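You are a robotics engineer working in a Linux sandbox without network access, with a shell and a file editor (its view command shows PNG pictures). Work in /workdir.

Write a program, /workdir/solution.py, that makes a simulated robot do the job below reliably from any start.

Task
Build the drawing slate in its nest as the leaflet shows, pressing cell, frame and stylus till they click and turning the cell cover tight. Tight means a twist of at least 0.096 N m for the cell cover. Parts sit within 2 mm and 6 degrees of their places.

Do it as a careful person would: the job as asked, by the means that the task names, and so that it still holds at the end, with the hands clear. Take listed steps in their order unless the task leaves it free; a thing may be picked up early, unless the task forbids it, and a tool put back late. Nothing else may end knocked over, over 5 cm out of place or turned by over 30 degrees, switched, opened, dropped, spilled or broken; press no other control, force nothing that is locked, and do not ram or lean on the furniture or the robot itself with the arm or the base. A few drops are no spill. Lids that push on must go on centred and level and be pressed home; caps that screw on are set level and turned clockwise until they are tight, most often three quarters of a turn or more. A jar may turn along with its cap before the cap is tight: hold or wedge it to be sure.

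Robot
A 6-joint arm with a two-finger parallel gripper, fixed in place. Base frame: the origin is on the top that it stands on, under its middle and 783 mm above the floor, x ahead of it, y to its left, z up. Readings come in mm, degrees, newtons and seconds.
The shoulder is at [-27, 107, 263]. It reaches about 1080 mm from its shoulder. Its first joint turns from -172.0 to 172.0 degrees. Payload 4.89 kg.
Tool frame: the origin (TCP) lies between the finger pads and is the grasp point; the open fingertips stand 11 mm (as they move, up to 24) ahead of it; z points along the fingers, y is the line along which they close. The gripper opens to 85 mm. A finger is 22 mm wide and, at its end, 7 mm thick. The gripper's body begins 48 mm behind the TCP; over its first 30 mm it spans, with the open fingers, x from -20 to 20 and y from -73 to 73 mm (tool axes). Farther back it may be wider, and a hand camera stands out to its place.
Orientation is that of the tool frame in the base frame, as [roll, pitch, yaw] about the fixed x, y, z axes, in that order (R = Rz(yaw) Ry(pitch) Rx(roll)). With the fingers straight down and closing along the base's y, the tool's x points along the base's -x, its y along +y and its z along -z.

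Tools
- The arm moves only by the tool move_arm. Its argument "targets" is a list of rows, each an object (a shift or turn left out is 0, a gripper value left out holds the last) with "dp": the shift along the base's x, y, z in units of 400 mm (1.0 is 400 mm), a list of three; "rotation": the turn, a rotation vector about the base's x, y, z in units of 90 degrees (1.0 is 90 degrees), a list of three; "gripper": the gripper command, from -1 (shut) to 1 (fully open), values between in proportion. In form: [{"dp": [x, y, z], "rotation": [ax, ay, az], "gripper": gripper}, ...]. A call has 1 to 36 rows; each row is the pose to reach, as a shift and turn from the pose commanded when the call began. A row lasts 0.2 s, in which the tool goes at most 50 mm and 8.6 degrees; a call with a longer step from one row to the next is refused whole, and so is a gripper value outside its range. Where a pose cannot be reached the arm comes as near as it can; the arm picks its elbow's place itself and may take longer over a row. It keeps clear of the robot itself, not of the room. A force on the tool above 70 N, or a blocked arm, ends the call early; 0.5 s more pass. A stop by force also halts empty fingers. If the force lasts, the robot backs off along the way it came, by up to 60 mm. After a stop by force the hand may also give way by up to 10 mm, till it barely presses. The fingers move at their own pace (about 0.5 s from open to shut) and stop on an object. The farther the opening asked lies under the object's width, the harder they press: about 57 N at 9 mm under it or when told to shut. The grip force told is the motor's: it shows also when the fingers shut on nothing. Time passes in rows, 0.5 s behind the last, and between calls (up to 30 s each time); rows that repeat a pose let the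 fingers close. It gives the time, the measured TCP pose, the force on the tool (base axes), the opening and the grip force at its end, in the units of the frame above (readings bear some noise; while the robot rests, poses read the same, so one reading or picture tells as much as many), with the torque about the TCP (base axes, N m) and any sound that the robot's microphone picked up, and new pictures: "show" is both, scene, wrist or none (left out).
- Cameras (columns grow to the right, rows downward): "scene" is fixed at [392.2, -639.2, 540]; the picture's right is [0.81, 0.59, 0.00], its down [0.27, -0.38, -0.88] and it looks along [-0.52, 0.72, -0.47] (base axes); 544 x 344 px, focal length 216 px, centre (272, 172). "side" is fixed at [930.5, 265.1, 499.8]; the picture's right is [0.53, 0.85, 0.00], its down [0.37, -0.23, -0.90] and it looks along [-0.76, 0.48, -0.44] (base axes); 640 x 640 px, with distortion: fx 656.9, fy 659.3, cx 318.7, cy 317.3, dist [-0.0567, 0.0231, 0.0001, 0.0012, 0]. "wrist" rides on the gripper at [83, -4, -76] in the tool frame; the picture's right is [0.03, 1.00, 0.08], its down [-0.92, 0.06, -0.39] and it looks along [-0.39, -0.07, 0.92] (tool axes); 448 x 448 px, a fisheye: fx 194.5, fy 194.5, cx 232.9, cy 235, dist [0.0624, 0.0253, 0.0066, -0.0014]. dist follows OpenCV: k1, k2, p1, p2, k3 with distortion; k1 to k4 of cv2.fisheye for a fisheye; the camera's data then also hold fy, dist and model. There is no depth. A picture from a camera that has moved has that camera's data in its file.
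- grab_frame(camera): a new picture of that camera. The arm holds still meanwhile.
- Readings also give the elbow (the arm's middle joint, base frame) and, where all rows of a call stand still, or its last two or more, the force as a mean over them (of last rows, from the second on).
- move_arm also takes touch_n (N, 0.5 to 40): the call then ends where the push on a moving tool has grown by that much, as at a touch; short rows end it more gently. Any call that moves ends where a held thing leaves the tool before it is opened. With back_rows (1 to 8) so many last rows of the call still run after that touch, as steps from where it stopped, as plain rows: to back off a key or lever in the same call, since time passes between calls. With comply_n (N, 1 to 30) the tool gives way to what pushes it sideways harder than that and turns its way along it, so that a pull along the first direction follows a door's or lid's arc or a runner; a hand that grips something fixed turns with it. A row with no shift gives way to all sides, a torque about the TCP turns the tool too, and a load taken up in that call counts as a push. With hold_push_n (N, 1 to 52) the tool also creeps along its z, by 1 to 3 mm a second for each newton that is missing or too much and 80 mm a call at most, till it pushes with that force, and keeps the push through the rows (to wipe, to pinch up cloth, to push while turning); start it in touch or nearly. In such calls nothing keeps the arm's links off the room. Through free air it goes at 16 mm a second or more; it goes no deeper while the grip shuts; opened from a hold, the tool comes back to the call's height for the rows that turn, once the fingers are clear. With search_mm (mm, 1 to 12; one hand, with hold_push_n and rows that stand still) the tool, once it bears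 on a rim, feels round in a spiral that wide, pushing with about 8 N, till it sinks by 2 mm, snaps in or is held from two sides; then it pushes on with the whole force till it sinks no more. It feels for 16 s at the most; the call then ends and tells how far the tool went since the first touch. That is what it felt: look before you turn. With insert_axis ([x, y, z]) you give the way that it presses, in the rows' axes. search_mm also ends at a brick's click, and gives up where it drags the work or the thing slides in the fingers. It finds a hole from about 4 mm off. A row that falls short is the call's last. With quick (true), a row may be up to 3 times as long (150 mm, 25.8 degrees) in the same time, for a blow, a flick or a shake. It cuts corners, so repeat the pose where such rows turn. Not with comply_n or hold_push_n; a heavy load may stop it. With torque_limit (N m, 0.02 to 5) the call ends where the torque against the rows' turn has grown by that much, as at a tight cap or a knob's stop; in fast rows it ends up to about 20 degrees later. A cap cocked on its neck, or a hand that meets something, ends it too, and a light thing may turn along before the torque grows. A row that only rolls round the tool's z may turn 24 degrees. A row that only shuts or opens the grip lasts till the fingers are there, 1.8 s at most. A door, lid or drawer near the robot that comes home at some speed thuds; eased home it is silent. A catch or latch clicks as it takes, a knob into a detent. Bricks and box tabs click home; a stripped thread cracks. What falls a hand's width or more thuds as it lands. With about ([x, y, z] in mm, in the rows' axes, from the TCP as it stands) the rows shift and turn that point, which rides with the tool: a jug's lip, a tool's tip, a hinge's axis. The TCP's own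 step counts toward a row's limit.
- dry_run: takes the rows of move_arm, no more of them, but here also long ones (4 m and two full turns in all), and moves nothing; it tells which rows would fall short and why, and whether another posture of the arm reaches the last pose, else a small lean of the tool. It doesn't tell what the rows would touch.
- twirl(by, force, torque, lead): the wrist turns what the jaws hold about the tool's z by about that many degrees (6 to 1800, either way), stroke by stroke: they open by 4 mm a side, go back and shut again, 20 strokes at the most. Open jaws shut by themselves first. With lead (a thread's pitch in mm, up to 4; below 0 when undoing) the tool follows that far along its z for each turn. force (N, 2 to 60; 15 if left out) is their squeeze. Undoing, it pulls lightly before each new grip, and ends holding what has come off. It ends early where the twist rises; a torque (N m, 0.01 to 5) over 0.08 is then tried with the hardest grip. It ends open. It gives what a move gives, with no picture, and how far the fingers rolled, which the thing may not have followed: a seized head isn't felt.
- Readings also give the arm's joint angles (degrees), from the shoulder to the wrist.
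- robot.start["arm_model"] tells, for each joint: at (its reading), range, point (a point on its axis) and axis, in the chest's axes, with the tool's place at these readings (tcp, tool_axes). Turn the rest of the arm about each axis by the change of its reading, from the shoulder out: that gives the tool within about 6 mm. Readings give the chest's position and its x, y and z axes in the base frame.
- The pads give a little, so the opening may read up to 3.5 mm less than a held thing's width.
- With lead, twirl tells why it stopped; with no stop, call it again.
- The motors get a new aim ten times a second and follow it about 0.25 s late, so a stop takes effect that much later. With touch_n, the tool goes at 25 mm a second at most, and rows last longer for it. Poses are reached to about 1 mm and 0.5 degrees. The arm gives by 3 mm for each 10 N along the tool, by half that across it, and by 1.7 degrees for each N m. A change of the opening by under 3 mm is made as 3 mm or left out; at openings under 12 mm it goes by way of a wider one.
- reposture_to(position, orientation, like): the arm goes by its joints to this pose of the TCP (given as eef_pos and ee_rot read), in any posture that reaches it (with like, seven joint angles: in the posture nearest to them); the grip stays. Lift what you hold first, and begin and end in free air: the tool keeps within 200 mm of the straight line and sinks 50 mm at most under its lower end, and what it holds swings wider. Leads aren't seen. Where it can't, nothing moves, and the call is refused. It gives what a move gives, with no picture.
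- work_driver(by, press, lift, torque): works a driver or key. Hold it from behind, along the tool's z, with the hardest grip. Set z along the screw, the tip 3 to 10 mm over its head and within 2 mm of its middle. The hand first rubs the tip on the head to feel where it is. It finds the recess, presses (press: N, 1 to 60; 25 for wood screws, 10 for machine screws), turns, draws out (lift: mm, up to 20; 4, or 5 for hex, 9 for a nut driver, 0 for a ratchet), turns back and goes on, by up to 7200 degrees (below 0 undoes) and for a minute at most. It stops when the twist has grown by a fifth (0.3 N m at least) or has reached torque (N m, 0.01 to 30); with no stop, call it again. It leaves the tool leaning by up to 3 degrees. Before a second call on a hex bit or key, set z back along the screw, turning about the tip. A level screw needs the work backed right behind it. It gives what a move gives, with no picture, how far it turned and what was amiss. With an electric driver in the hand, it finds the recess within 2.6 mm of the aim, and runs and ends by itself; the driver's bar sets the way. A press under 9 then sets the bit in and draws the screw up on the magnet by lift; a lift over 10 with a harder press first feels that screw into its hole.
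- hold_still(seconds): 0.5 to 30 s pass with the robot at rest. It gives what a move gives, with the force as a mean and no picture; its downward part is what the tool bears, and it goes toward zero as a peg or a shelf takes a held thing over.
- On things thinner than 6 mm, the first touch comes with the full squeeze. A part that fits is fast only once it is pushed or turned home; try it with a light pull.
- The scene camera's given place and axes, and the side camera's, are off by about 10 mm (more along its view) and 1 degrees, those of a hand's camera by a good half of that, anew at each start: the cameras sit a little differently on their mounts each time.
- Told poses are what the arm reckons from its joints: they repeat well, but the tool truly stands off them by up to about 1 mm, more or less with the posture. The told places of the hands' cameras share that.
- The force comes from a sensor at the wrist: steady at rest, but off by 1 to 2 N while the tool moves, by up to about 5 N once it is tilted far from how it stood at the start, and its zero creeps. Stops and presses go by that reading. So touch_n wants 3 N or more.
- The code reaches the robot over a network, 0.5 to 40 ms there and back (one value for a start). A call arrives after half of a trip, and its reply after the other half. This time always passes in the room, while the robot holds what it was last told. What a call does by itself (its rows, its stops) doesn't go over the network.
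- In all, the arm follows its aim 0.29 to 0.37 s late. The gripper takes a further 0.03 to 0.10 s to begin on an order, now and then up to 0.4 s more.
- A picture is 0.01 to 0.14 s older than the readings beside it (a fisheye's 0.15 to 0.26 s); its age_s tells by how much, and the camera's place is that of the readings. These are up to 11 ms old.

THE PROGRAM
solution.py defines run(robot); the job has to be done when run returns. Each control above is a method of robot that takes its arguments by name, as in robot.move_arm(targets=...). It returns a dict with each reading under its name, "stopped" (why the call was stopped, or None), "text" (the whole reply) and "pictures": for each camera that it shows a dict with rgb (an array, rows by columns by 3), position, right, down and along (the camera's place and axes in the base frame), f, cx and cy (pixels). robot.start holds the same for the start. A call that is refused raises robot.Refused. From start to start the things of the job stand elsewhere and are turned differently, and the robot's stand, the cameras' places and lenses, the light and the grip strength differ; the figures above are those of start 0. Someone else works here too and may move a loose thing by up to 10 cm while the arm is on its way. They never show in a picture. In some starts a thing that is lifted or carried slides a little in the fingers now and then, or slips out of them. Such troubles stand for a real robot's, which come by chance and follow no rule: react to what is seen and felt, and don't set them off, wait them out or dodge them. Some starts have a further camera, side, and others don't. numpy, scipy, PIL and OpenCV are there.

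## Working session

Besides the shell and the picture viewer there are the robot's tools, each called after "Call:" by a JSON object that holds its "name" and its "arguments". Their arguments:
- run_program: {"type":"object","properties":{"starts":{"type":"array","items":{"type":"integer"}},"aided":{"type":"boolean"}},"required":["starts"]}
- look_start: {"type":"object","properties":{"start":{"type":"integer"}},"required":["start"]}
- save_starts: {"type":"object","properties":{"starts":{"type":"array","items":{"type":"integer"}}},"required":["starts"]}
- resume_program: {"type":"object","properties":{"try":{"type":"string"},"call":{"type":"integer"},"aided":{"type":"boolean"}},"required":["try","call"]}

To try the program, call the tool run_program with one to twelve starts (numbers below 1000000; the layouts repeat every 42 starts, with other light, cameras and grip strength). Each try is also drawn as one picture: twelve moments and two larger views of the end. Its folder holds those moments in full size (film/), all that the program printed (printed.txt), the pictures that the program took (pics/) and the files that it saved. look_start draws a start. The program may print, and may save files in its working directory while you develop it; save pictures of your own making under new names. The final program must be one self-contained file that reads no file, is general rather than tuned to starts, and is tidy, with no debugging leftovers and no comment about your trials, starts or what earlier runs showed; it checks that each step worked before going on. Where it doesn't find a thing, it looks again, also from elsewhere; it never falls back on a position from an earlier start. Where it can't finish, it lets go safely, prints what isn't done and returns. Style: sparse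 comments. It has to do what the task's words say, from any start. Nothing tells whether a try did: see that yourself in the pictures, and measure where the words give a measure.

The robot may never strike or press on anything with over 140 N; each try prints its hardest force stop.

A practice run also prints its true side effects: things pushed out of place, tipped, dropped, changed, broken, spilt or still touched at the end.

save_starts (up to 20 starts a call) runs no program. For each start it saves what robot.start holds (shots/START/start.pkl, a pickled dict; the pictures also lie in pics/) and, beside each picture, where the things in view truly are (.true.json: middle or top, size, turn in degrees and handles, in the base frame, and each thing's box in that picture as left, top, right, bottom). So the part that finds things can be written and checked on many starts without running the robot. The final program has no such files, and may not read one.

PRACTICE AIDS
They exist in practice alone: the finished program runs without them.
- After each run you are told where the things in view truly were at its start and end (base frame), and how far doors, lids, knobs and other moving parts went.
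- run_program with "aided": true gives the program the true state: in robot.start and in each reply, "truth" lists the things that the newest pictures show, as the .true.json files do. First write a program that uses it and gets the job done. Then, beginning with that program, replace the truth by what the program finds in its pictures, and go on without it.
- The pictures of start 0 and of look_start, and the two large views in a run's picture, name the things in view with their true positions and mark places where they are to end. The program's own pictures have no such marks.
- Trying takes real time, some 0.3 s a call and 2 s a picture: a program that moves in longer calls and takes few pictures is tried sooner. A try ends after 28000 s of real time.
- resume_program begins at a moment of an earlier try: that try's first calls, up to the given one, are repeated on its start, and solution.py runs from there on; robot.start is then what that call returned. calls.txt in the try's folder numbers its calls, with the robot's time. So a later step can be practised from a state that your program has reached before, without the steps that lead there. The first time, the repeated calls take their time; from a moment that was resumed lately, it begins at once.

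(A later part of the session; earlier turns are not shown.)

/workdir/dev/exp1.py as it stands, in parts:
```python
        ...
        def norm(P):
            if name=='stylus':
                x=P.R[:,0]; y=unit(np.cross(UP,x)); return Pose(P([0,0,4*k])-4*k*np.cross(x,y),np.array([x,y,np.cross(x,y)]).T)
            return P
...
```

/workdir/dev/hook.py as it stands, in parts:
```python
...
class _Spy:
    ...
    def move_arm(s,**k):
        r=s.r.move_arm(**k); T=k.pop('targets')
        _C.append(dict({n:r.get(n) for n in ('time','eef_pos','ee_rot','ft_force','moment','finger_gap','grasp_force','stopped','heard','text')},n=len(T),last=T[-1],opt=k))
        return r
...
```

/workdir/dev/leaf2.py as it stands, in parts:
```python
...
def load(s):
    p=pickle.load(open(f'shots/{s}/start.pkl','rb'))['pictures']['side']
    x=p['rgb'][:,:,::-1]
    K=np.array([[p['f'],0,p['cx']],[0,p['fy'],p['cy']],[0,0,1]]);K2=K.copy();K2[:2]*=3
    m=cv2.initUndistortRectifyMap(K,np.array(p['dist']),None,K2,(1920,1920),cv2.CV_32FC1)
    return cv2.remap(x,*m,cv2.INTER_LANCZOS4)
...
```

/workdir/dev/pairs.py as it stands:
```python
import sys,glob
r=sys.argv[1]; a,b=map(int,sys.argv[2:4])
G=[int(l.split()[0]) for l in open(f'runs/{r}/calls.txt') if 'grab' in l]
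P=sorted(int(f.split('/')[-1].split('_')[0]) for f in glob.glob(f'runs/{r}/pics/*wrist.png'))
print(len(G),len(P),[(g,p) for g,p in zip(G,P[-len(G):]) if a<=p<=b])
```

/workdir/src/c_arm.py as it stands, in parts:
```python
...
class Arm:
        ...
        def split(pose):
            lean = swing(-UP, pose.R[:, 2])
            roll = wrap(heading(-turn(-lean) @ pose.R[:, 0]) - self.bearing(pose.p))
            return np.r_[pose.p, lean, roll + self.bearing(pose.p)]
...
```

View /workdir/runs/089_start8434/film.png

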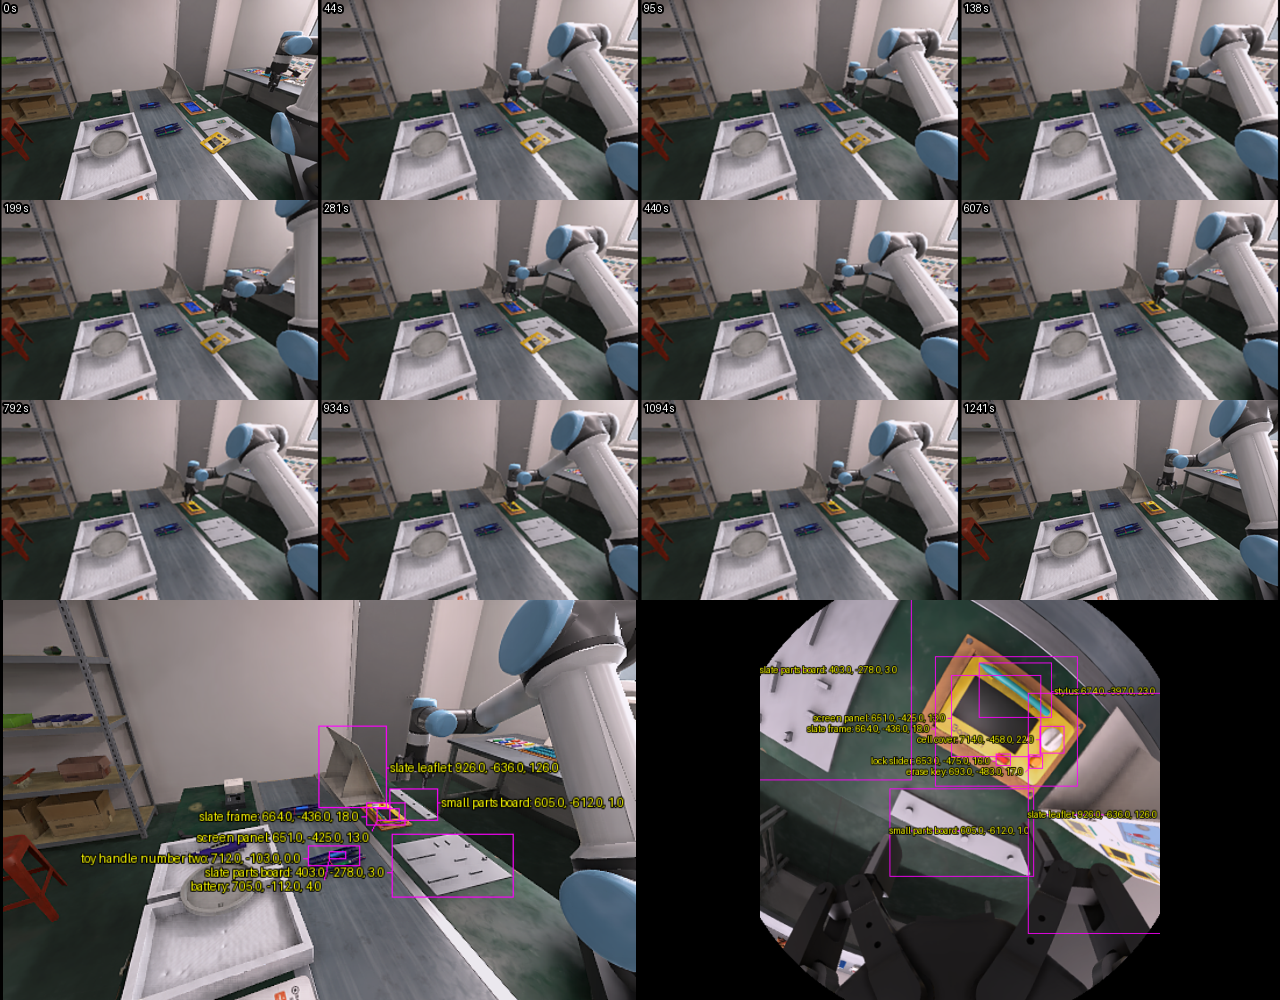

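```bash
cd /workdir && cat > dev/zoomseq.py <<'EOF'
import sys,glob,json,cv2,numpy as np
# RUN first last x y z size
r=sys.argv[1]; a,b=map(int,sys.argv[2:4]); P=np.array(list(map(float,sys.argv[4:7]))); size=float(sys.argv[7]); n=int(sys.argv[8]) if len(sys.argv)>8 else 200
ims=[]
for f in sorted(glob.glob(f'runs/{r}/pics/*wrist.png'),key=lambda f:int(f.split('/')[-1].split('_')[0])):
    k=int(f.split('/')[-1].split('_')[0])
    if not a<=k<=b: continue
    j=json.load(open(f[:-3]+'json')); R=np.array([j['right'],j['down'],j['along']]); c=np.array(j['position'])
    d=(P-c); D=np.linalg.norm(d); d/=D
    if (R@d)[2]<0.3 or D>260: continue
    ex=np.cross(d,[0,0,1.]); ex/=np.linalg.norm(ex); ey=np.cross(d,ex)
    g=(np.arange(n)-(n-1)/2)*size/n; X,Y=np.meshgrid(g,g)
    v=(P+X[...,None]*ex+Y[...,None]*ey-c)@R.T
    rr=np.hypot(v[...,0],v[...,1]); th=np.arctan2(rr,v[...,2]); K=j['dist']
    td=th*(1+K[0]*th**2+K[1]*th**4+K[2]*th**6+K[3]*th**8)
    uv=(v[...,:2]*(td/rr)[...,None]*j['f']+[j['cx'],j['cy']]).astype(np.float32)
    im=cv2.remap(cv2.imread(f),uv,None,cv2.INTER_CUBIC)
    cv2.putText(im,str(k),(3,14),0,.5,(255,255,255),2); ims.append(im)
w=1400//n
while len(ims)%w: ims.append(ims[0]*0)
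cv2.imwrite('v/a.png',np.vstack([np.hstack(ims[i:i+w]) for i in range(0,len(ims),w)]))
print(len(ims))
EOF
python dev/zoomseq.py 089_start8434 330 745 680 -470 25 100; python dev/pairs.py 089_start8434 330 745
```

```text
70
145 146 [(290, 331), (296, 338), (298, 340), (306, 348), (308, 350), (310, 352), (312, 354), (326, 369), (333, 377), (335, 379), (347, 391), (349, 393), (351, 396), (353, 398), (356, 401), (374, 420), (377, 423), (379, 425), (451, 500), (453, 502), (455, 505), (459, 509), (461, 511), (463, 513), (465, 515), (480, 530), (482, 532), (484, 535), (495, 546), (501, 552), (503, 554), (513, 565), (515, 567), (517, 569), (519, 571), (522, 574), (524, 576), (526, 578), (528, 580), (530, 582), (532, 584), (534, 586), (536, 588), (538, 590), (540, 593), (542, 595), (545, 598), (547, 600), (549, 602), (551, 604), (553, 606), (556, 609), (558, 611), (560, 613), (562, 615), (564, 617), (566, 619), (568, 621), (570, 623), (572, 625), (574, 628), (576, 630), (578, 632), (580, 634), (582, 636), (584, 638), (586, 640), (589, 643), (592, 646), (596, 651), (610, 665), (621, 676), (630, 686), (636, 692), (643, 699), (648, 704), (655, 711), (662, 718), (670, 726), (673, 730), (675, 732), (684, 741), (688, 745)]
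```

View /workdir/v/a.png

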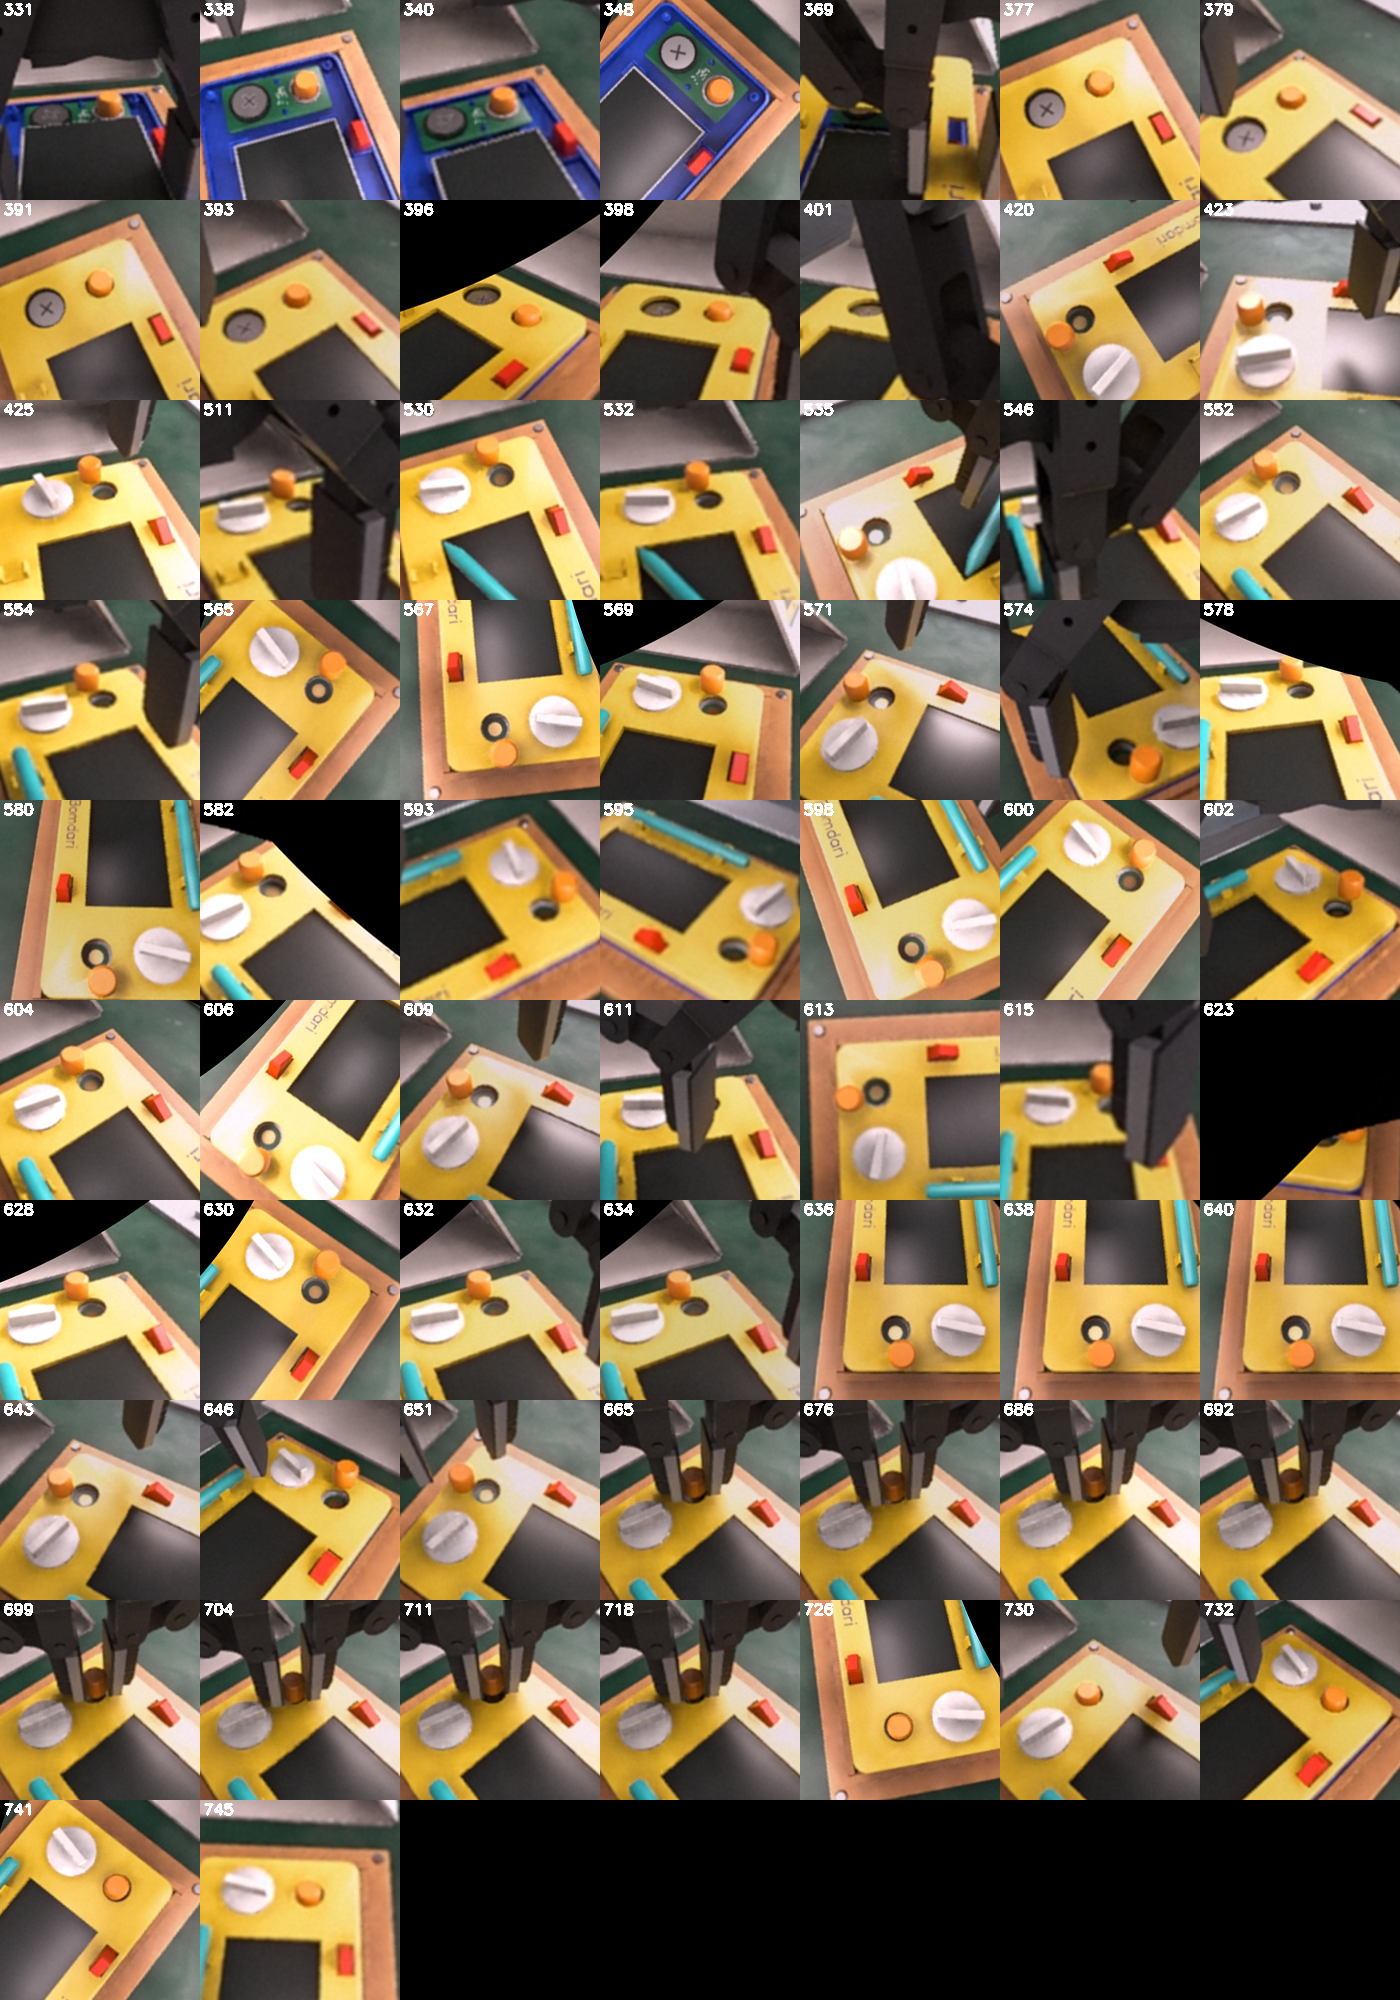

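```bash
cd /workdir && sed -n 354,376p runs/089_start8434/calls.txt && cat dev/mkresume.py && cat dev/build.sh && ls dev
```

```text
354 644.4 s move_arm
355 646.7 s move_arm
356 646.7 s grab_frame
357 648.4 s move_arm
358 650.1 s move_arm
359 653.7 s move_arm
360 655.6 s move_arm
361 657.8 s move_arm
362 659.5 s move_arm
363 662.0 s move_arm
364 663.6 s move_arm
365 665.3 s move_arm
366 668.2 s move_arm
367 670.1 s move_arm
368 674.2 s move_arm
369 675.6 s move_arm
370 677.5 s move_arm
371 678.8 s move_arm
372 682.0 s move_arm
373 684.4 s move_arm
374 684.4 s grab_frame
375 688.5 s move_arm
376 690.1 s move_arm
# python dev/mkresume.py RUN T : after build.sh, append the state of RUN at the trouble at time T; prints the call to resume from
from geo import *
import base64
run,t=sys.argv[1],float(sys.argv[2]); d=pickle.load(open(f'runs/{run}/log.pkl','rb')); B=[b for b in d['B'] if b['t']<=t][-1]
st=pickle.load(open(f"shots/{int(run.split('start')[1])%42}/start.pkl",'rb'))
X=dict(B=B,S=d['L'][0]['S'],mount=d['L'][-1]['mount'],balance=d['L'][-1]['balance'],model=st['arm_model'])
open('solution.py','a').write('''
import base64
_X=pickle.loads(base64.b64decode(%r))
def _ri(self,robot):
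    robot.start=dict(robot.r.start,pictures=robot.grab_frame(camera='wrist')['pictures'],arm_model=_X['model'],truth=[1]); _i(self,robot)
    n=len(_X['B']['seated']); self.done,self.todo=self.todo[:n],self.todo[n:%s]
Job.__init__=_ri
def _rb(b,arm):
    B=_X['B']; b.arm=arm; b.slate=Pose(*_X['S'][:2]); b.scale=_X['S'][2]; b.parts=make_parts(b.scale); b.posts=B['posts']; b.to_leaflet=Pose(*B['leaf']); b.surveys=1
    arm.room=lambda p: box_distance(b.to_leaflet(p) - [230, 2, 160], [230, 5, 165]); arm.exits=b.exits; arm.mount=Pose(*_X['mount']); arm.balance=_X['balance']
    un=lambda x: Sighting(b.parts[x['name']],Pose(x['p'],x['R']),x['views'])
    b.leads={n:[un(x) for x in l] for n,l in B['leads'].items()}; b.seated=[un(x) for x in B['seated']]; n=B['seen']['name']; b.strayed={n}
    b.leads[n][0].pose=Pose([*arm.pose.p[:2],b.slate.p[2]])
Bench.__init__=_rb
'''%(base64.b64encode(pickle.dumps(X)),'n+1' if 'all' not in sys.argv else ''))
print([l.split()[0] for l in open(f'runs/{run}/calls.txt') if 'move_arm' in l and float(l.split()[1])<=t+.6][-1])
cd /workdir
if [ "$1" = final ]; then cat src/*.py | grep -v 'LOG(' > solution.py; else cat src/*.py dev/hook.py > solution.py; fi
if [ "$1" = drop ]; then echo "DROPS='$2'.split(',');COUNT=$3;SEED=${4:-0}" >> solution.py; cat dev/drop.py >> solution.py; fi
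python -c "import ast;ast.parse(open('solution.py').read())" && wc -l solution.py
at.py
ba0.py
base0.py
build.sh
cal.pkl
calls.py
cam0.py
drop.py
e.py
early.py
ed.py
endcheck.py
evalcheck.py
evalspot.py
exp1.py
exp2.py
exp_cov.py
exp_cov2.py
exp_slide.py
geo.py
hook.py
hop.py
keys.pkl
kt.py
leaf.pkl
leaf.py
leaf2.py
lg.sh
lib.py
mkcal.py
mkexp.sh
mkresume.py
mont.py
ov.py
pairs.py
rel.py
show.py
slides.py
stray.py
sum.py
survey.py
t.py
t2.py
trk.py
unused.py
x0.npy
zoomseq.py
```

```bash
cd /workdir && ls runs | sed -n '/^08[3-8]/p' | tr '\n' ' '; grep -h -E "slid in|beside" runs/088_*/log.txt | cut -c1-160
```

```text
083_start8407 083_start8408 083_start8410 083_start8412 083_start8416 083_start8417 083_start8419 083_start8421 083_start8422 083_start8424 083_start8428 083_start8429 084_start8405 085_start8405 086_start8405 087_start8405 088_start8402 088_start8403 088_start8404 088_start8405 088_start8406 088_start8409 088_start8412 088_start8423 088_start8426 088_start8427 088_start8430 088_start8431   445 #46 TROUBLE slider something is in the way beside the slider
  888 #96 beside 0.12
  896 #96 slid in [ 0.74 0.01 -1.31] [-0.3, -0.6, 1.6] [0.01, 0.02, 0.01]
  703 #78 beside 0.28
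  711 #78 slid in [-0.24 -0.42 -1.12] [-2.1, -0.9, 3.2] [0.01, -0.06, -0.01]
  635 #73 beside -0.30
  644 #73 slid in [-0.35 -0.07 -3.26] [-2.2, 0.0, 1.7] [-0.13, -0.1, -0.02]
  781 #97 beside -0.48
  790 #97 slid in [-0.29 -0.19 -1.8 ] [0.8, -0.6, 3.2] [-0.02, 0.05, 0.01]
  634 #72 beside -0.06
  642 #72 slid in [-0.42 0.3 -1.53] [-0.7, -0.7, 3.0] [0.09, -0.05, 0.01]
  740 #81 beside -0.49
  749 #81 slid in [ 0.3 -0.18 -2. ] [-0.6, -1.1, 3.5] [-0.03, 0.02, -0.01]
  676 #73 beside -0.36
  684 #73 slid in [ 0.4 -0.34 -1.37] [0.2, 0.9, 3.4] [-0.09, 0.01, 0.0]
  674 #71 beside -0.48
  683 #71 slid in [-0.68 -0.25 -0.61] [-0.7, -2.0, 3.1] [0.03, 0.0, -0.05]
  672 #79 beside 0.05
  687 #75 beside -0.23
  695 #75 slid in [-0.74 -0.31 -1.78] [0.3, -0.1, 2.4] [0.02, -0.06, -0.04]
  728 #77 beside -0.12
  736 #77 slid in [ 0.16 -0.15 -1.82] [-0.3, 0.6, 2.8] [-0.08, 0.03, -0.01]
  658 #77 beside -0.09
  666 #77 slid in [ 0.46 -0.2 -1.73] [0.7, 0.0, 3.8] [-0.05, 0.16, 0.03]
```

```bash
cd /workdir && cat dev/exp_slide.py dev/mkexp.sh dev/hook.py && cat src/b2_parts.py
```

```text
import numpy as np
def run(robot):
    def show(tag,r): print(tag,*[r.get(k) for k in ('eef_pos','ft_force','moment','finger_gap','heard')],(r['stopped'] or '')[:40])
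    def T(): print('   ',[(t['name'][-5:],t['centre'],t['tilt'],t['yaw']) for t in robot.grab_frame(camera='wrist')['truth'] if t['name'] in('cell cover','slate frame','erase key')])
    def mv(ps,**k): return robot.move_arm(targets=[{'dp':list(np.array(p,float)/400)} for p in ps],**k)
    show('start',robot.start); T()
    a=np.radians(84+180); d=np.array([np.cos(a),np.sin(a),0])
    mv([6*d]*3)
    show('touch',mv([(0,0,-z) for z in range(1,14)],touch_n=3.5)); show('push',mv([(0,0,0)]*6,hold_push_n=3)); T()
    for i in range(6):
        show(f'off {5-i}',mv([-d*.5,-d,-d,-d],hold_push_n=3)); T()
    g=(robot.start['finger_gap']+5)/42.5-1
    show('open',robot.move_arm(targets=[{'gripper':g}]*3)); T()
    mv([(0,0,z) for z in (5,10,15,20)]); T()
# RUN N SEED
cd /workdir; sh dev/build.sh >/dev/null; T=$(python -c "import pickle;print([b['t'] for b in pickle.load(open('runs/$1/log.pkl','rb'))['B'] if b['seen']['name']=='cover'][0])"); python dev/mkresume.py $1 $T; echo "N=$2;SEED=$3" >> solution.py; cat dev/exp_cov2.py >> solution.py


# ---- dev hook
import pickle,traceback
np.set_printoptions(suppress=True,precision=2,linewidth=200)
NAMES=dict(magnet='round magnet',cell='coin cell',cover='cell cover',key='erase key',slider='lock slider',stylus='stylus',board='slate circuit board',screen='screen panel',frame='slate frame')
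_L=[];_T=[];_S=[];_J=[]
def _look(self):
    r=self.robot.grab_frame(camera='wrist'); pic=r['pictures']['wrist']
    _L.append(dict(tag='',pic=pic,p=self.pose.p,R=self.pose.R,gap=self.gap,truth=r.get('truth'),mount=(self.mount.p.copy(),self.mount.R.copy()),balance=self.balance))
    v=View(pic,self.pose,self.gap,self.mount,self.balance); v.i=len(_L)-1
    return v
Arm.look=_look
def LOG(*a,sight=None,shot=0):
    job=_J[0]; arm=job.arm; a=list(a)
    if shot and arm.robot.start.get('truth'): 
        arm.look(); n=job.holding; _L[-1]['tag']=n+':'+a[0]
        T=[t for t in _L[-1]['truth'] if t['name']==NAMES[n]]
        if T:
            t=min(T,key=lambda t:np.linalg.norm(t['centre']-arm.pose.p)); a+=['| hand',arm.pose.inv()(t['centre'])-[0,0,tip_length(arm.gap)],round(wrap(t['yaw']-arm.pose.yaw)),'tilt',t['tilt']]
    if sight:
        _S.append(dict(tag=a[0],name=sight.part.name,p=sight.pose.p,R=sight.pose.R,size=sight.part.size,views=[v.i for v in sight.views]))
        T=[t for t in _L[-1]['truth'] or [] if t['name']==NAMES[sight.part.name]]
        if T:
            c=sight.pose(UP*sight.part.size[2]*(1 if sight.part.name=='frame' else .5)); t=min(T,key=lambda t:np.linalg.norm(t['centre']-c))
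            a+=['| err',c-t['centre'],wrap(sight.pose.yaw-t['yaw'],sight.part.period or 1e-3),'tilt',t['tilt']]
    _T.append(f"{arm.reply['time']:5.0f} #{len(_L)-1} "+' '.join(f'{x:.2f}' if isinstance(x,float) else ' '.join(str(x).split()) for x in a))
_B=[]
def _pk(s): return dict(name=s.part.name,body=None if not s.part.body else s.part.body.R,p=s.pose.p,R=s.pose.R,views=s.views and [getattr(v,'i',v) for v in s.views])
_unc=Job.uncovered
def _u(self,name):
    seen=_unc(self,name); b=self.bench
    _B.append(dict(t=self.arm.reply['time'],seen=_pk(seen),leads={n:[_pk(s) for s in l] for n,l in b.leads.items()},seated=[_pk(s) for s in b.seated],posts=list(b.posts),leaf=(b.to_leaflet.p,b.to_leaflet.R)))
    return seen
Job.uncovered=_u
_pick=Job.pick
def _p(self,seen,*a): self.holding=seen.part.name; return _pick(self,seen,*a)
Job.pick=_p
_init=Job.__init__
def _i(self,robot): _init(self,robot); _J.append(self)
Job.__init__=_i
_C=[]
class _Spy:
    def __init__(s,r): s.r=r
    def __getattr__(s,n): return getattr(s.r,n)
    def move_arm(s,**k):
        r=s.r.move_arm(**k); T=k.pop('targets')
        _C.append(dict({n:r.get(n) for n in ('time','eef_pos','ee_rot','ft_force','moment','finger_gap','grasp_force','stopped','heard','text')},n=len(T),last=T[-1],opt=k))
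        return r
_run=run
def run(robot):
    try: _run(_Spy(robot))
    except Exception: _T.append(traceback.format_exc()); print(traceback.format_exc()[-500:])
    b=_J[0].bench
    if b: _L[0]['S']=(b.slate.p,b.slate.R,b.scale)
    pickle.dump(dict(L=_L,S=_S,C=_C,B=_B),open('log.pkl','wb')); open('log.txt','w').write('\n'.join(_T)+'\n')
    print('troubles',sum('TROUBLE' in t for t in _T))
# ---------------------------------------------------------------- the parts (mm, at nominal size, from their feet)

FLOOR = 2.45
LIGHT, DARK, BLUE, GREEN, YELLOW, RED = (1, 1, 1), (-1, -1, -1), (0, 0, 1), (-0.7, 1, -0.7), (1, 1, -2), (2, -1, -1)


def crest(outline, z, tone=LIGHT, hole=False):
    """The upper edge alone of a wall."""
    return loft(outline, (z - 1, z), solid=False, hole=hole, sharp=True, tone=tone).only(lambda x, y, h: h > z - 0.1)


def ring(outer, inner, z, tone=LIGHT):
    return crest(outer, z, tone) + crest(inner, z, tone, hole=True)


def tube(outer, inner, heights, tone):
    return loft(circle(outer), heights, solid=False, tone=tone) + loft(circle(inner), heights, hole=True, tone=tone)


RIM = crest(oblong(149.8, 91.7, 7), 8.5, BLUE)
RIBS = (crest(oblong(2.2, 56), 9).at((-61, 0, 0)) + crest(oblong(2.2, 56), 9).at((25, 0, 0))
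        + crest(oblong(146.3, 88.2, 5.3), 8.5, hole=True))
for x, y in ((-40, -26), (4, 26)):
    RIBS += ring(circle(23), circle(20.5), 5.5).at((x, 0, 0)) + crest(oblong(15.8, 1.9), 6.6).at((53, y, 0))
LEAFLET = crest(oblong(300, 340, step=4), 2, BLUE).at((150, 170, 0)).only(lambda x, y, z: (x < 100) & (y < 150))
RELIEF = [(oblong(2.2, 56) + [x, 0], 9) for x in (-61, 25)] + [(circle(23) + [x, 0], 5.5) for x in (-40, 4)]
RELIEF += [(oblong(150, 92), FLOOR), (oblong(19, 12) + [16, -37.8], 9)]
for x, y in itertools.product((-1, 1), repeat=2):
    RELIEF += [(oblong(2, 92) + [74 * x, 0], 8.5), (oblong(150, 2) + [0, 45 * y], 8.5),
               (oblong(2, 10) + [50.4 * x - 18, 27 * y], 13), (oblong(10, 2) + [46 * x - 18, 31.3 * y], 13),
               (circle(4) + [66.2 * x, 37.1 * y], 12.2), (circle(3) + [53 + 10.5 * x, -3.25], 12.2),
               (oblong(16, 2) + [53, 26 * y], 6.6)]
SUPPORTS = {"magnet": [circle(11)], "cell": [circle(12)], "board": [oblong(20, 6) + [0, y] for y in (-21, 21)],
            "screen": [oblong(6, 42) + [x, 0] for x in (-29, 29)]}


@dataclass
class Grip:
    at: tuple           # the point midway between the fingertips
    yaw: float
    width: float
    spare: float        # how much higher the fingers would still hold
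    cost: float = 0.0
    seats: bool = True  # whether the fingers have room to open at the seat


@dataclass
class Part:
    """A part as it rests on one face."""
    name: str
    size: tuple
    shape: Shape
    period: int             # the turn that leaves it the same, 0 if it is round
    grips: list
    yaws: range = range(1)  # the turns to try when matching it
    colour: object = None
    fair: float = 0.5       # the score from which a rough match counts
    sure: float = 0.42      # the share of its edges that a close fit has to find
    sunk: float = 0.0       # how much of it the seat hides
    falls: tuple = ()       # the turns that lay it on a side
    body: Pose = None       # its own frame, if it lies on its side

    def scaled(self, k):
        grips = [replace(grip, at=np.multiply(grip.at, k), width=grip.width * k) for grip in self.grips]
        size = np.multiply(self.size, k)
        return replace(self, size=size, shape=self.shape.at(scale=k), sunk=self.sunk * k, grips=grips)

    def seated(self):
        shape = self.shape.only(lambda x, y, z: (z >= self.sunk) | (abs(self.shape.edges[:, 1, 2]) < 0.1))
        shape.edges[:, 0, 2] = np.maximum(shape.edges[:, 0, 2], self.sunk)
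        return replace(self, shape=shape, falls=())

    def postures(self):
        lying = []
        for axis in self.falls:
            R = turn(axis)
            size = abs(R) @ self.size
            body = Pose(UP * size[2] / 2 - R[:, 2] * self.size[2] / 2, R)
            grips = [Grip(share * size * UP, yaw, width, 0.22 * size[2], cost)
                     for yaw, width in ((0, size[1]), (90, size[0])) for share, cost in ((0.22, 0), (0.42, 20))]
            lying.append(replace(self, size=size, shape=self.shape.at(body.p, R), period=360, yaws=range(0, 180, 10),
                                 body=body, grips=grips))
        return [self] + lying


def round_grips(at, width, spare, cost=0.0):
    return [Grip(at, yaw, width, spare, cost) for yaw in range(0, 180, 15)]


def make_parts(k):
    stroke = crest(oblong(10, 1.7, step=0.7), 3.3, DARK).only(lambda x, y, z: abs(x) > 1)
    cell = loft(circle(20), (0, 3.2)) + stroke + stroke.at(R=turn([0, 0, 90]))
    magnet = loft(circle(18), (0, 0.6, 4.4, 5), (0.6, 0, 0, 0.6))
    board = (loft(oblong(30, 62, 1.5), (0, 1.6), tone=GREEN) + tube(24.7, 21.5, (1.6, 3.6), DARK).at((0, 15.5, 0))
             + tube(18.7, 16.1, (1.6, 4.6), LIGHT).at((0, -18.2, 0)))
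    screen = crest(oblong(94, 55.7), 4, DARK)
    slider = loft(oblong(14, 7, step=1.2), (0, 1.1, 15, 17), (0.6, 0, 0, 1), tone=RED)
    key = loft(circle(14), (0, 11.2, 12.6), (0, 0, 1.2), tone=(3, -1, -3))
    frame = loft(oblong(150, 91.7, 7, 3), (0, 5.6, 6.6), (0, 0, 1.2), solid=False, tone=YELLOW)
    for hole, x, y in ((oblong(88.5, 50, step=3), -18, 0), (circle(23.7), 53, 15.5), (circle(16.8), 53, -18.2),
                       (oblong(17, 9.4), 16, -37.8)):
        frame += loft(hole, (4.8, 6.6), hole=True, tone=YELLOW).at((x, y, 0))
    fin = loft(oblong(25, 4.7, step=1.2), (5.8, 13.6), sharp=True, tone=LIGHT).only(lambda x, y, z: z > 13)
    cover = loft(circle(28.2), (3.5, 5.8)) + fin
    stylus = loft(circle(8), (-47, -37.5, 45, 47), (3.3, 0, 0, 1.3), tone=(-2, 1, 1)).at((0, 0, 4), turn([0, 90, 0]))
    board_grips = ([Grip((x, 0, -3.3), 0, 62, 1.8, abs(x + 3.3)) for x in (-3.3, -7, 0)]
                   + [Grip((x, 0, -0.6), 0, 62, 0.8, 35) for x in (-3.3, -12, 8)]
                   + [Grip((0, y, -0.6), 90, 30, 0.8, 45, seats=False) for y in (0, -14, 14)]
                   + round_grips((0, -18.2, 1.2), 18.7, 1.0, 70))
    slider_grips = [Grip((0, 0, 9), 0, 7, 2.5), Grip((0, 0, 9), 90, 14, 2, 8)]
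    screen_grips = [Grip((x, 0, -2), 0, 58, 3, abs(x) / 3) for x in (0, -8, 8, -18, 18)]
    rails = (-6, -35.4), (-20, -35.4), (-40, -35.4), (-6, 35.4), (-28, 35.4)
    frame_grips = [Grip((x, y, 1.7), 0, 20.9, 2, abs(x) / 10) for x, y in rails]
    frame_grips.append(Grip((-68.6, 0, 1.7), 90, 12.8, 2, 8))
    stylus_grips = [Grip((x, 0, 0.8), 0, 8, 1.8, abs(x) / 4) for x in (0, -12, 12)]
    parts = [
        Part("magnet", (18, 18, 5), magnet, 0, round_grips((0, 0, 0.2), 18, 1.5), sunk=2),
        Part("board", (30, 62, 4.6), board, 360, board_grips, range(0, 360, 5), fair=0.27),
        Part("cell", (20, 20, 3.2), cell, 0, round_grips((0, 0, -1.3), 20, 2.0), range(0, 90, 15), fair=0.33, sunk=1.5),
        Part("slider", (14, 7, 17), slider, 180, slider_grips, range(0, 180, 10), is_red, sunk=5.5,
             falls=((0, 90, 0), (90, 0, 0))),
        Part("key", (14, 14, 12.6), key, 0, round_grips((0, 0, 2.5), 14, 4), colour=is_orange, sure=0.47, sunk=3,
             falls=((0, 90, 0),)),
        Part("screen", (96, 58, 4), screen, 180, screen_grips, range(0, 180, 3), fair=0.6, sure=0.62),
        Part("frame", (150, 92, 6.6), frame, 360, frame_grips, range(0, 360, 180), is_yellow, sure=0.28),
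        Part("cover", (28, 28, 13.6), cover, 0, round_grips((0, 0, 1), 28.2, 2.2), range(0, 180, 12), fair=0.4,
             sure=0.5),
        Part("stylus", (94, 8, 8), stylus, 360, stylus_grips, range(0, 360, 180), is_teal),
    ]
    return {part.name: part.scaled(k) for part in parts}


def guises(part):
    """Further ways to make out a part that has fallen on its face, or on something of its own shade."""
    blank = {"shape": part.shape.only(lambda *_: ~part.shape.tone.any(1)), "yaws": range(1)}
    changes = {"magnet": [{"fair": 0.3}],
               "board": [{"fair": 0.15}],
               "cell": [dict(blank, sure=0.47)],
               "key": [{"colour": is_glaring}, {"colour": None, "fair": 0.2}],
               "screen": [{"fair": 0.2}],
               "cover": [dict(blank, sure=0.62)],
               "stylus": [{"colour": partial(tinted, hue=182, spread=14, saturation=0.3), "fair": 0.35}],
               "frame": [{"colour": partial(tinted, hue=hue, spread=20, saturation=0.25)} for hue in (58, 64)]}
    return [replace(part, **change) for change in changes.get(part.name, [])]


def is_red(rgb):
    return tinted(rgb, 355, 20, 0.5)


def is_orange(rgb):
    return tinted(rgb, 32, 20, 0.45)


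def is_glaring(rgb):
    return is_orange(rgb) | tinted(rgb, 56, 20, 0.15, 240)


def is_yellow(rgb):
    return tinted(rgb, 56, 20, 0.25)


def is_teal(rgb):
    return tinted(rgb, 182, 20, 0.38, 95) | tinted(rgb, 182, 20, 0.2, 150)


def is_green(rgb):
    return tinted(rgb, 150, 28, 0.35, 55)


def is_grey(rgb):
    return rgb.min(-1) > 0.72 * rgb.max(-1)


def is_blue(rgb):
    return tinted(rgb, 220, 30, 0.35)


def calibrate(views, rough, level_known=False):
    """Fits the back's pose and size together with the camera's seat on the hand."""
    mount = views[0].mount
    slate, seat, scale = rough, Pose(mount.p, mount.R), 1.0
    spread = [4, 4, 8, 0.5, 0.5, 0.5, 8, 8, 0 if level_known else 2, 0.03, 0.03, 3, 0.04]
    stages = (RIM, is_blue, (24, 16, 12, 9, 6, 4, 3)), (RIM + RIBS, None, (4, 3, 3, 2, 2, 1.5, 1.5))
    for shape, inside, reaches in stages:
        def build(x):
            mount.p, mount.R = seat.p + x[:3], seat.R @ turn(x[3:6])
            return shape.at(slate.p + x[6:9], turn(x[9:12]) @ slate.R, scale + x[12])
        x, found = fit(views, build, spread, inside, reaches)
        slate, seat, scale = Pose(slate.p + x[6:9], turn(x[9:12]) @ slate.R), Pose(mount.p, mount.R), scale + x[12]
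    return slate, scale, found.min()


def refine(views, shape, pose, spread, inside=None, reaches=(4, 3, 2, 1.5)):
    """Fits a pose; spread is how far it may be out sideways, upward, in tilt and in yaw."""
    def moved(x):
        return Pose(pose.p + x[:3], pose.R @ turn(x[3:]))

    def build(x):
        return shape.at(moved(x).p, moved(x).R)
    x, found = fit(views, build, np.repeat(spread, (2, 1, 2, 1)), inside, reaches)
    return moved(x), found
```

```bash
cd /workdir && cp solution.py bak/solution_final_089.py && cat > solution.py <<'EOF'
import numpy as np
def run(robot):
    def show(tag,r): print(tag,*[r.get(k) for k in ('time','eef_pos','ee_rot','ft_force','moment','finger_gap','heard')],(r['stopped'] or '')[:60])
    def T(): print('   ',[(t['name'][-6:],t['centre'],t['tilt'],t['yaw']) for t in robot.grab_frame(camera='wrist')['truth'] if t['name'] in('cell cover','slate frame','erase key','lock slider','coin cell')])
    show('start',robot.start); T()
EOF
```

```text
(no output)
```

Call:
{"name": "resume_program", "arguments": {"try": "089_start8434", "call": 367, "aided": true}}

```text
start 8434: the program ran to its end; ended at 670 s after 1 calls; force stops 0; side effects: slate frame is still touched; slate lid is still touched; picture: runs/090_start8434/film.png
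truly, at the start (base frame, mm): round magnet middle [517.0, -534.0, 10.0], turned -46.0 degrees; round magnet middle [584.0, -596.0, 10.0], turned 137.0 degrees; slate circuit board middle [430.0, -347.0, 10.0], turned 138.0 degrees; erase key middle [675.0, -543.0, 0.0], turned -175.0 degrees; lock slider middle [520.0, -560.0, 9.0], turned 175.0 degrees; screen panel middle [345.0, -274.0, 10.0], turned 155.0 degrees; coin cell middle [658.0, -655.0, 9.0], turned 142.0 degrees; slate frame middle [426.0, -134.0, 7.0], turned -116.0 degrees; cell cover middle [542.0, -473.0, 1.0], turned -172.0 degrees; stylus middle [609.0, -231.0, -2.0], turned 150.0 degrees; slate parts board middle [404.0, -278.0, 3.0], turned -42.0 degrees
truly, at the end (base frame, mm): round magnet middle [666.0, -439.0, 7.0], turned 8.0 degrees; round magnet middle [633.0, -410.0, 7.0], turned 172.0 degrees; slate circuit board middle [703.0, -470.0, 11.0], turned -40.0 degrees; erase key middle [692.0, -484.0, 17.0], turned 137.0 degrees; lock slider middle [651.0, -475.0, 13.0], turned 139.0 degrees; screen panel middle [650.0, -424.0, 13.0], turned 140.0 degrees; coin cell middle [713.0, -459.0, 12.0], turned 172.0 degrees; slate frame middle [663.0, -436.0, 18.0], turned -41.0 degrees; cell cover middle [709.0, -455.0, 25.0], turned 155.0 degrees; stylus middle [609.0, -231.0, -2.0], turned 150.0 degrees; slate back middle [663.0, -436.0, 8.0], turned -41.0 degrees; small parts board middle [605.0, -612.0, 1.0], turned -41.0 degrees; slate leaflet middle [926.0, -636.0, 126.0], turned -42.0 degrees; front shell middle [950.0, -264.0, 4.0], turned -48.0 degrees; toy handle number three middle [982.0, -294.0, 0.0], turned 134.0 degrees; battery middle [705.0, -112.0, 4.0], turned 143.0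 degrees
start 670.1 [709.6, -454.6, 41.2] [179.8, 0.0, 94.5] [0.1, -0.4, 1.7] [0.02, 0.0, 0.02] 28.1 None 
    [('se key', [692.0, -484.0, 17.0], 0, 137.0), ('slider', [651.0, -475.0, 13.0], 0, 139.0), ('n cell', [713.0, -459.0, 12.0], 0, 172.0), (' frame', [663.0, -436.0, 18.0], 0, -41.0), (' cover', [709.0, -455.0, 25.0], 1, 155.0)]
```

```bash
cd /workdir && cat > solution.py <<'EOF'
import numpy as np
def run(robot):
    def show(tag,r): print(tag,*[r.get(k) for k in ('time','eef_pos','ft_force','moment','finger_gap','heard')],(r['stopped'] or '')[:60])
    def T(): print('   ',[(t['name'][-6:],t['centre'],t['tilt'],t['yaw']) for t in robot.grab_frame(camera='wrist')['truth'] if t['name'] in('cell cover','slate frame','erase key','lock slider')])
    def mv(ps,**k): return robot.move_arm(targets=[{'dp':list(np.array(p,float)/400)} for p in ps],**k)
    a=np.radians(-41); d=np.array([np.cos(a),np.sin(a),0])
    r=mv([d*5.5*i/14 for i in range(1,15)],hold_push_n=3); show('slid',r); T()
    g=(robot.start['finger_gap']+5)/42.5-1
    show('open',robot.move_arm(targets=[{'gripper':g}]*3)); T()
    show('up',mv([(0,0,z) for z in (4,8,12,16,16,16)])); T()
EOF
```

```text
(no output)
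```

Call:
{"name": "resume_program", "arguments": {"try": "089_start8434", "call": 367, "aided": true}}

```text
start 8434: the program ran to its end; ended at 677 s after 6 calls; force stops 0; side effects: none; picture: runs/091_start8434/film.png
truly, at the start (base frame, mm): round magnet middle [517.0, -534.0, 10.0], turned -46.0 degrees; round magnet middle [584.0, -596.0, 10.0], turned 137.0 degrees; slate circuit board middle [430.0, -347.0, 10.0], turned 138.0 degrees; erase key middle [675.0, -543.0, 0.0], turned -175.0 degrees; lock slider middle [520.0, -560.0, 9.0], turned 175.0 degrees; screen panel middle [345.0, -274.0, 10.0], turned 155.0 degrees; coin cell middle [658.0, -655.0, 9.0], turned 142.0 degrees; slate frame middle [426.0, -134.0, 7.0], turned -116.0 degrees; cell cover middle [542.0, -473.0, 1.0], turned -172.0 degrees; stylus middle [609.0, -231.0, -2.0], turned 150.0 degrees; slate parts board middle [404.0, -278.0, 3.0], turned -42.0 degrees
truly, at the end (base frame, mm): erase key middle [691.0, -484.0, 17.0], turned 152.0 degrees; lock slider middle [651.0, -475.0, 13.0], turned 140.0 degrees; screen panel middle [650.0, -425.0, 13.0], turned 139.0 degrees; slate frame middle [663.0, -436.0, 18.0], turned -41.0 degrees; cell cover middle [713.0, -459.0, 24.0], turned 154.0 degrees; stylus middle [609.0, -231.0, -2.0], turned 150.0 degrees; slate back middle [663.0, -436.0, 8.0], turned -41.0 degrees; small parts board middle [605.0, -612.0, 1.0], turned -41.0 degrees; slate leaflet middle [926.0, -636.0, 126.0], turned -42.0 degrees; front shell middle [950.0, -264.0, 4.0], turned -48.0 degrees; toy handle number three middle [982.0, -294.0, 0.0], turned 134.0 degrees; battery middle [705.0, -112.0, 4.0], turned 143.0 degrees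; toy handle number two middle [712.0, -103.0, 0.0], turned 143.0 degrees; slate parts board middle [404.0, -278.0, 3.0], turned -42.0 degrees; front shell middle [676.0, -78.0, 4.0], turned -39.0 degrees
slid 673.5 [712.9, -458.4, 41.1] [-1.1, -0.3, 2.3] [0.13, 0.01, 0.0] 28.1 None 
    [('se key', [691.0, -484.0, 17.0], 0, 152.0), ('slider', [651.0, -475.0, 13.0], 0, 140.0), (' frame', [663.0, -436.0, 18.0], 0, -41.0), (' cover', [713.0, -459.0, 25.0], 1, 154.0)]
open 675.0 [713.8, -457.8, 41.0] [0.0, -0.8, 0.5] [0.11, 0.0, 0.01] 32.8 None 
    [('se key', [691.0, -484.0, 17.0], 0, 152.0), ('slider', [651.0, -475.0, 13.0], 0, 140.0), (' frame', [663.0, -436.0, 18.0], 0, -41.0), (' cover', [713.0, -459.0, 24.0], 0, 154.0)]
up 676.9 [713.5, -458.5, 56.5] [-0.1, -0.3, 0.1] [0.04, -0.01, -0.01] 32.8 None 
    [('se key', [691.0, -484.0, 17.0], 0, 152.0), ('slider', [651.0, -475.0, 13.0], 0, 140.0), (' frame', [663.0, -436.0, 18.0], 0, -41.0), (' cover', [713.0, -459.0, 24.0], 0, 154.0)]
```

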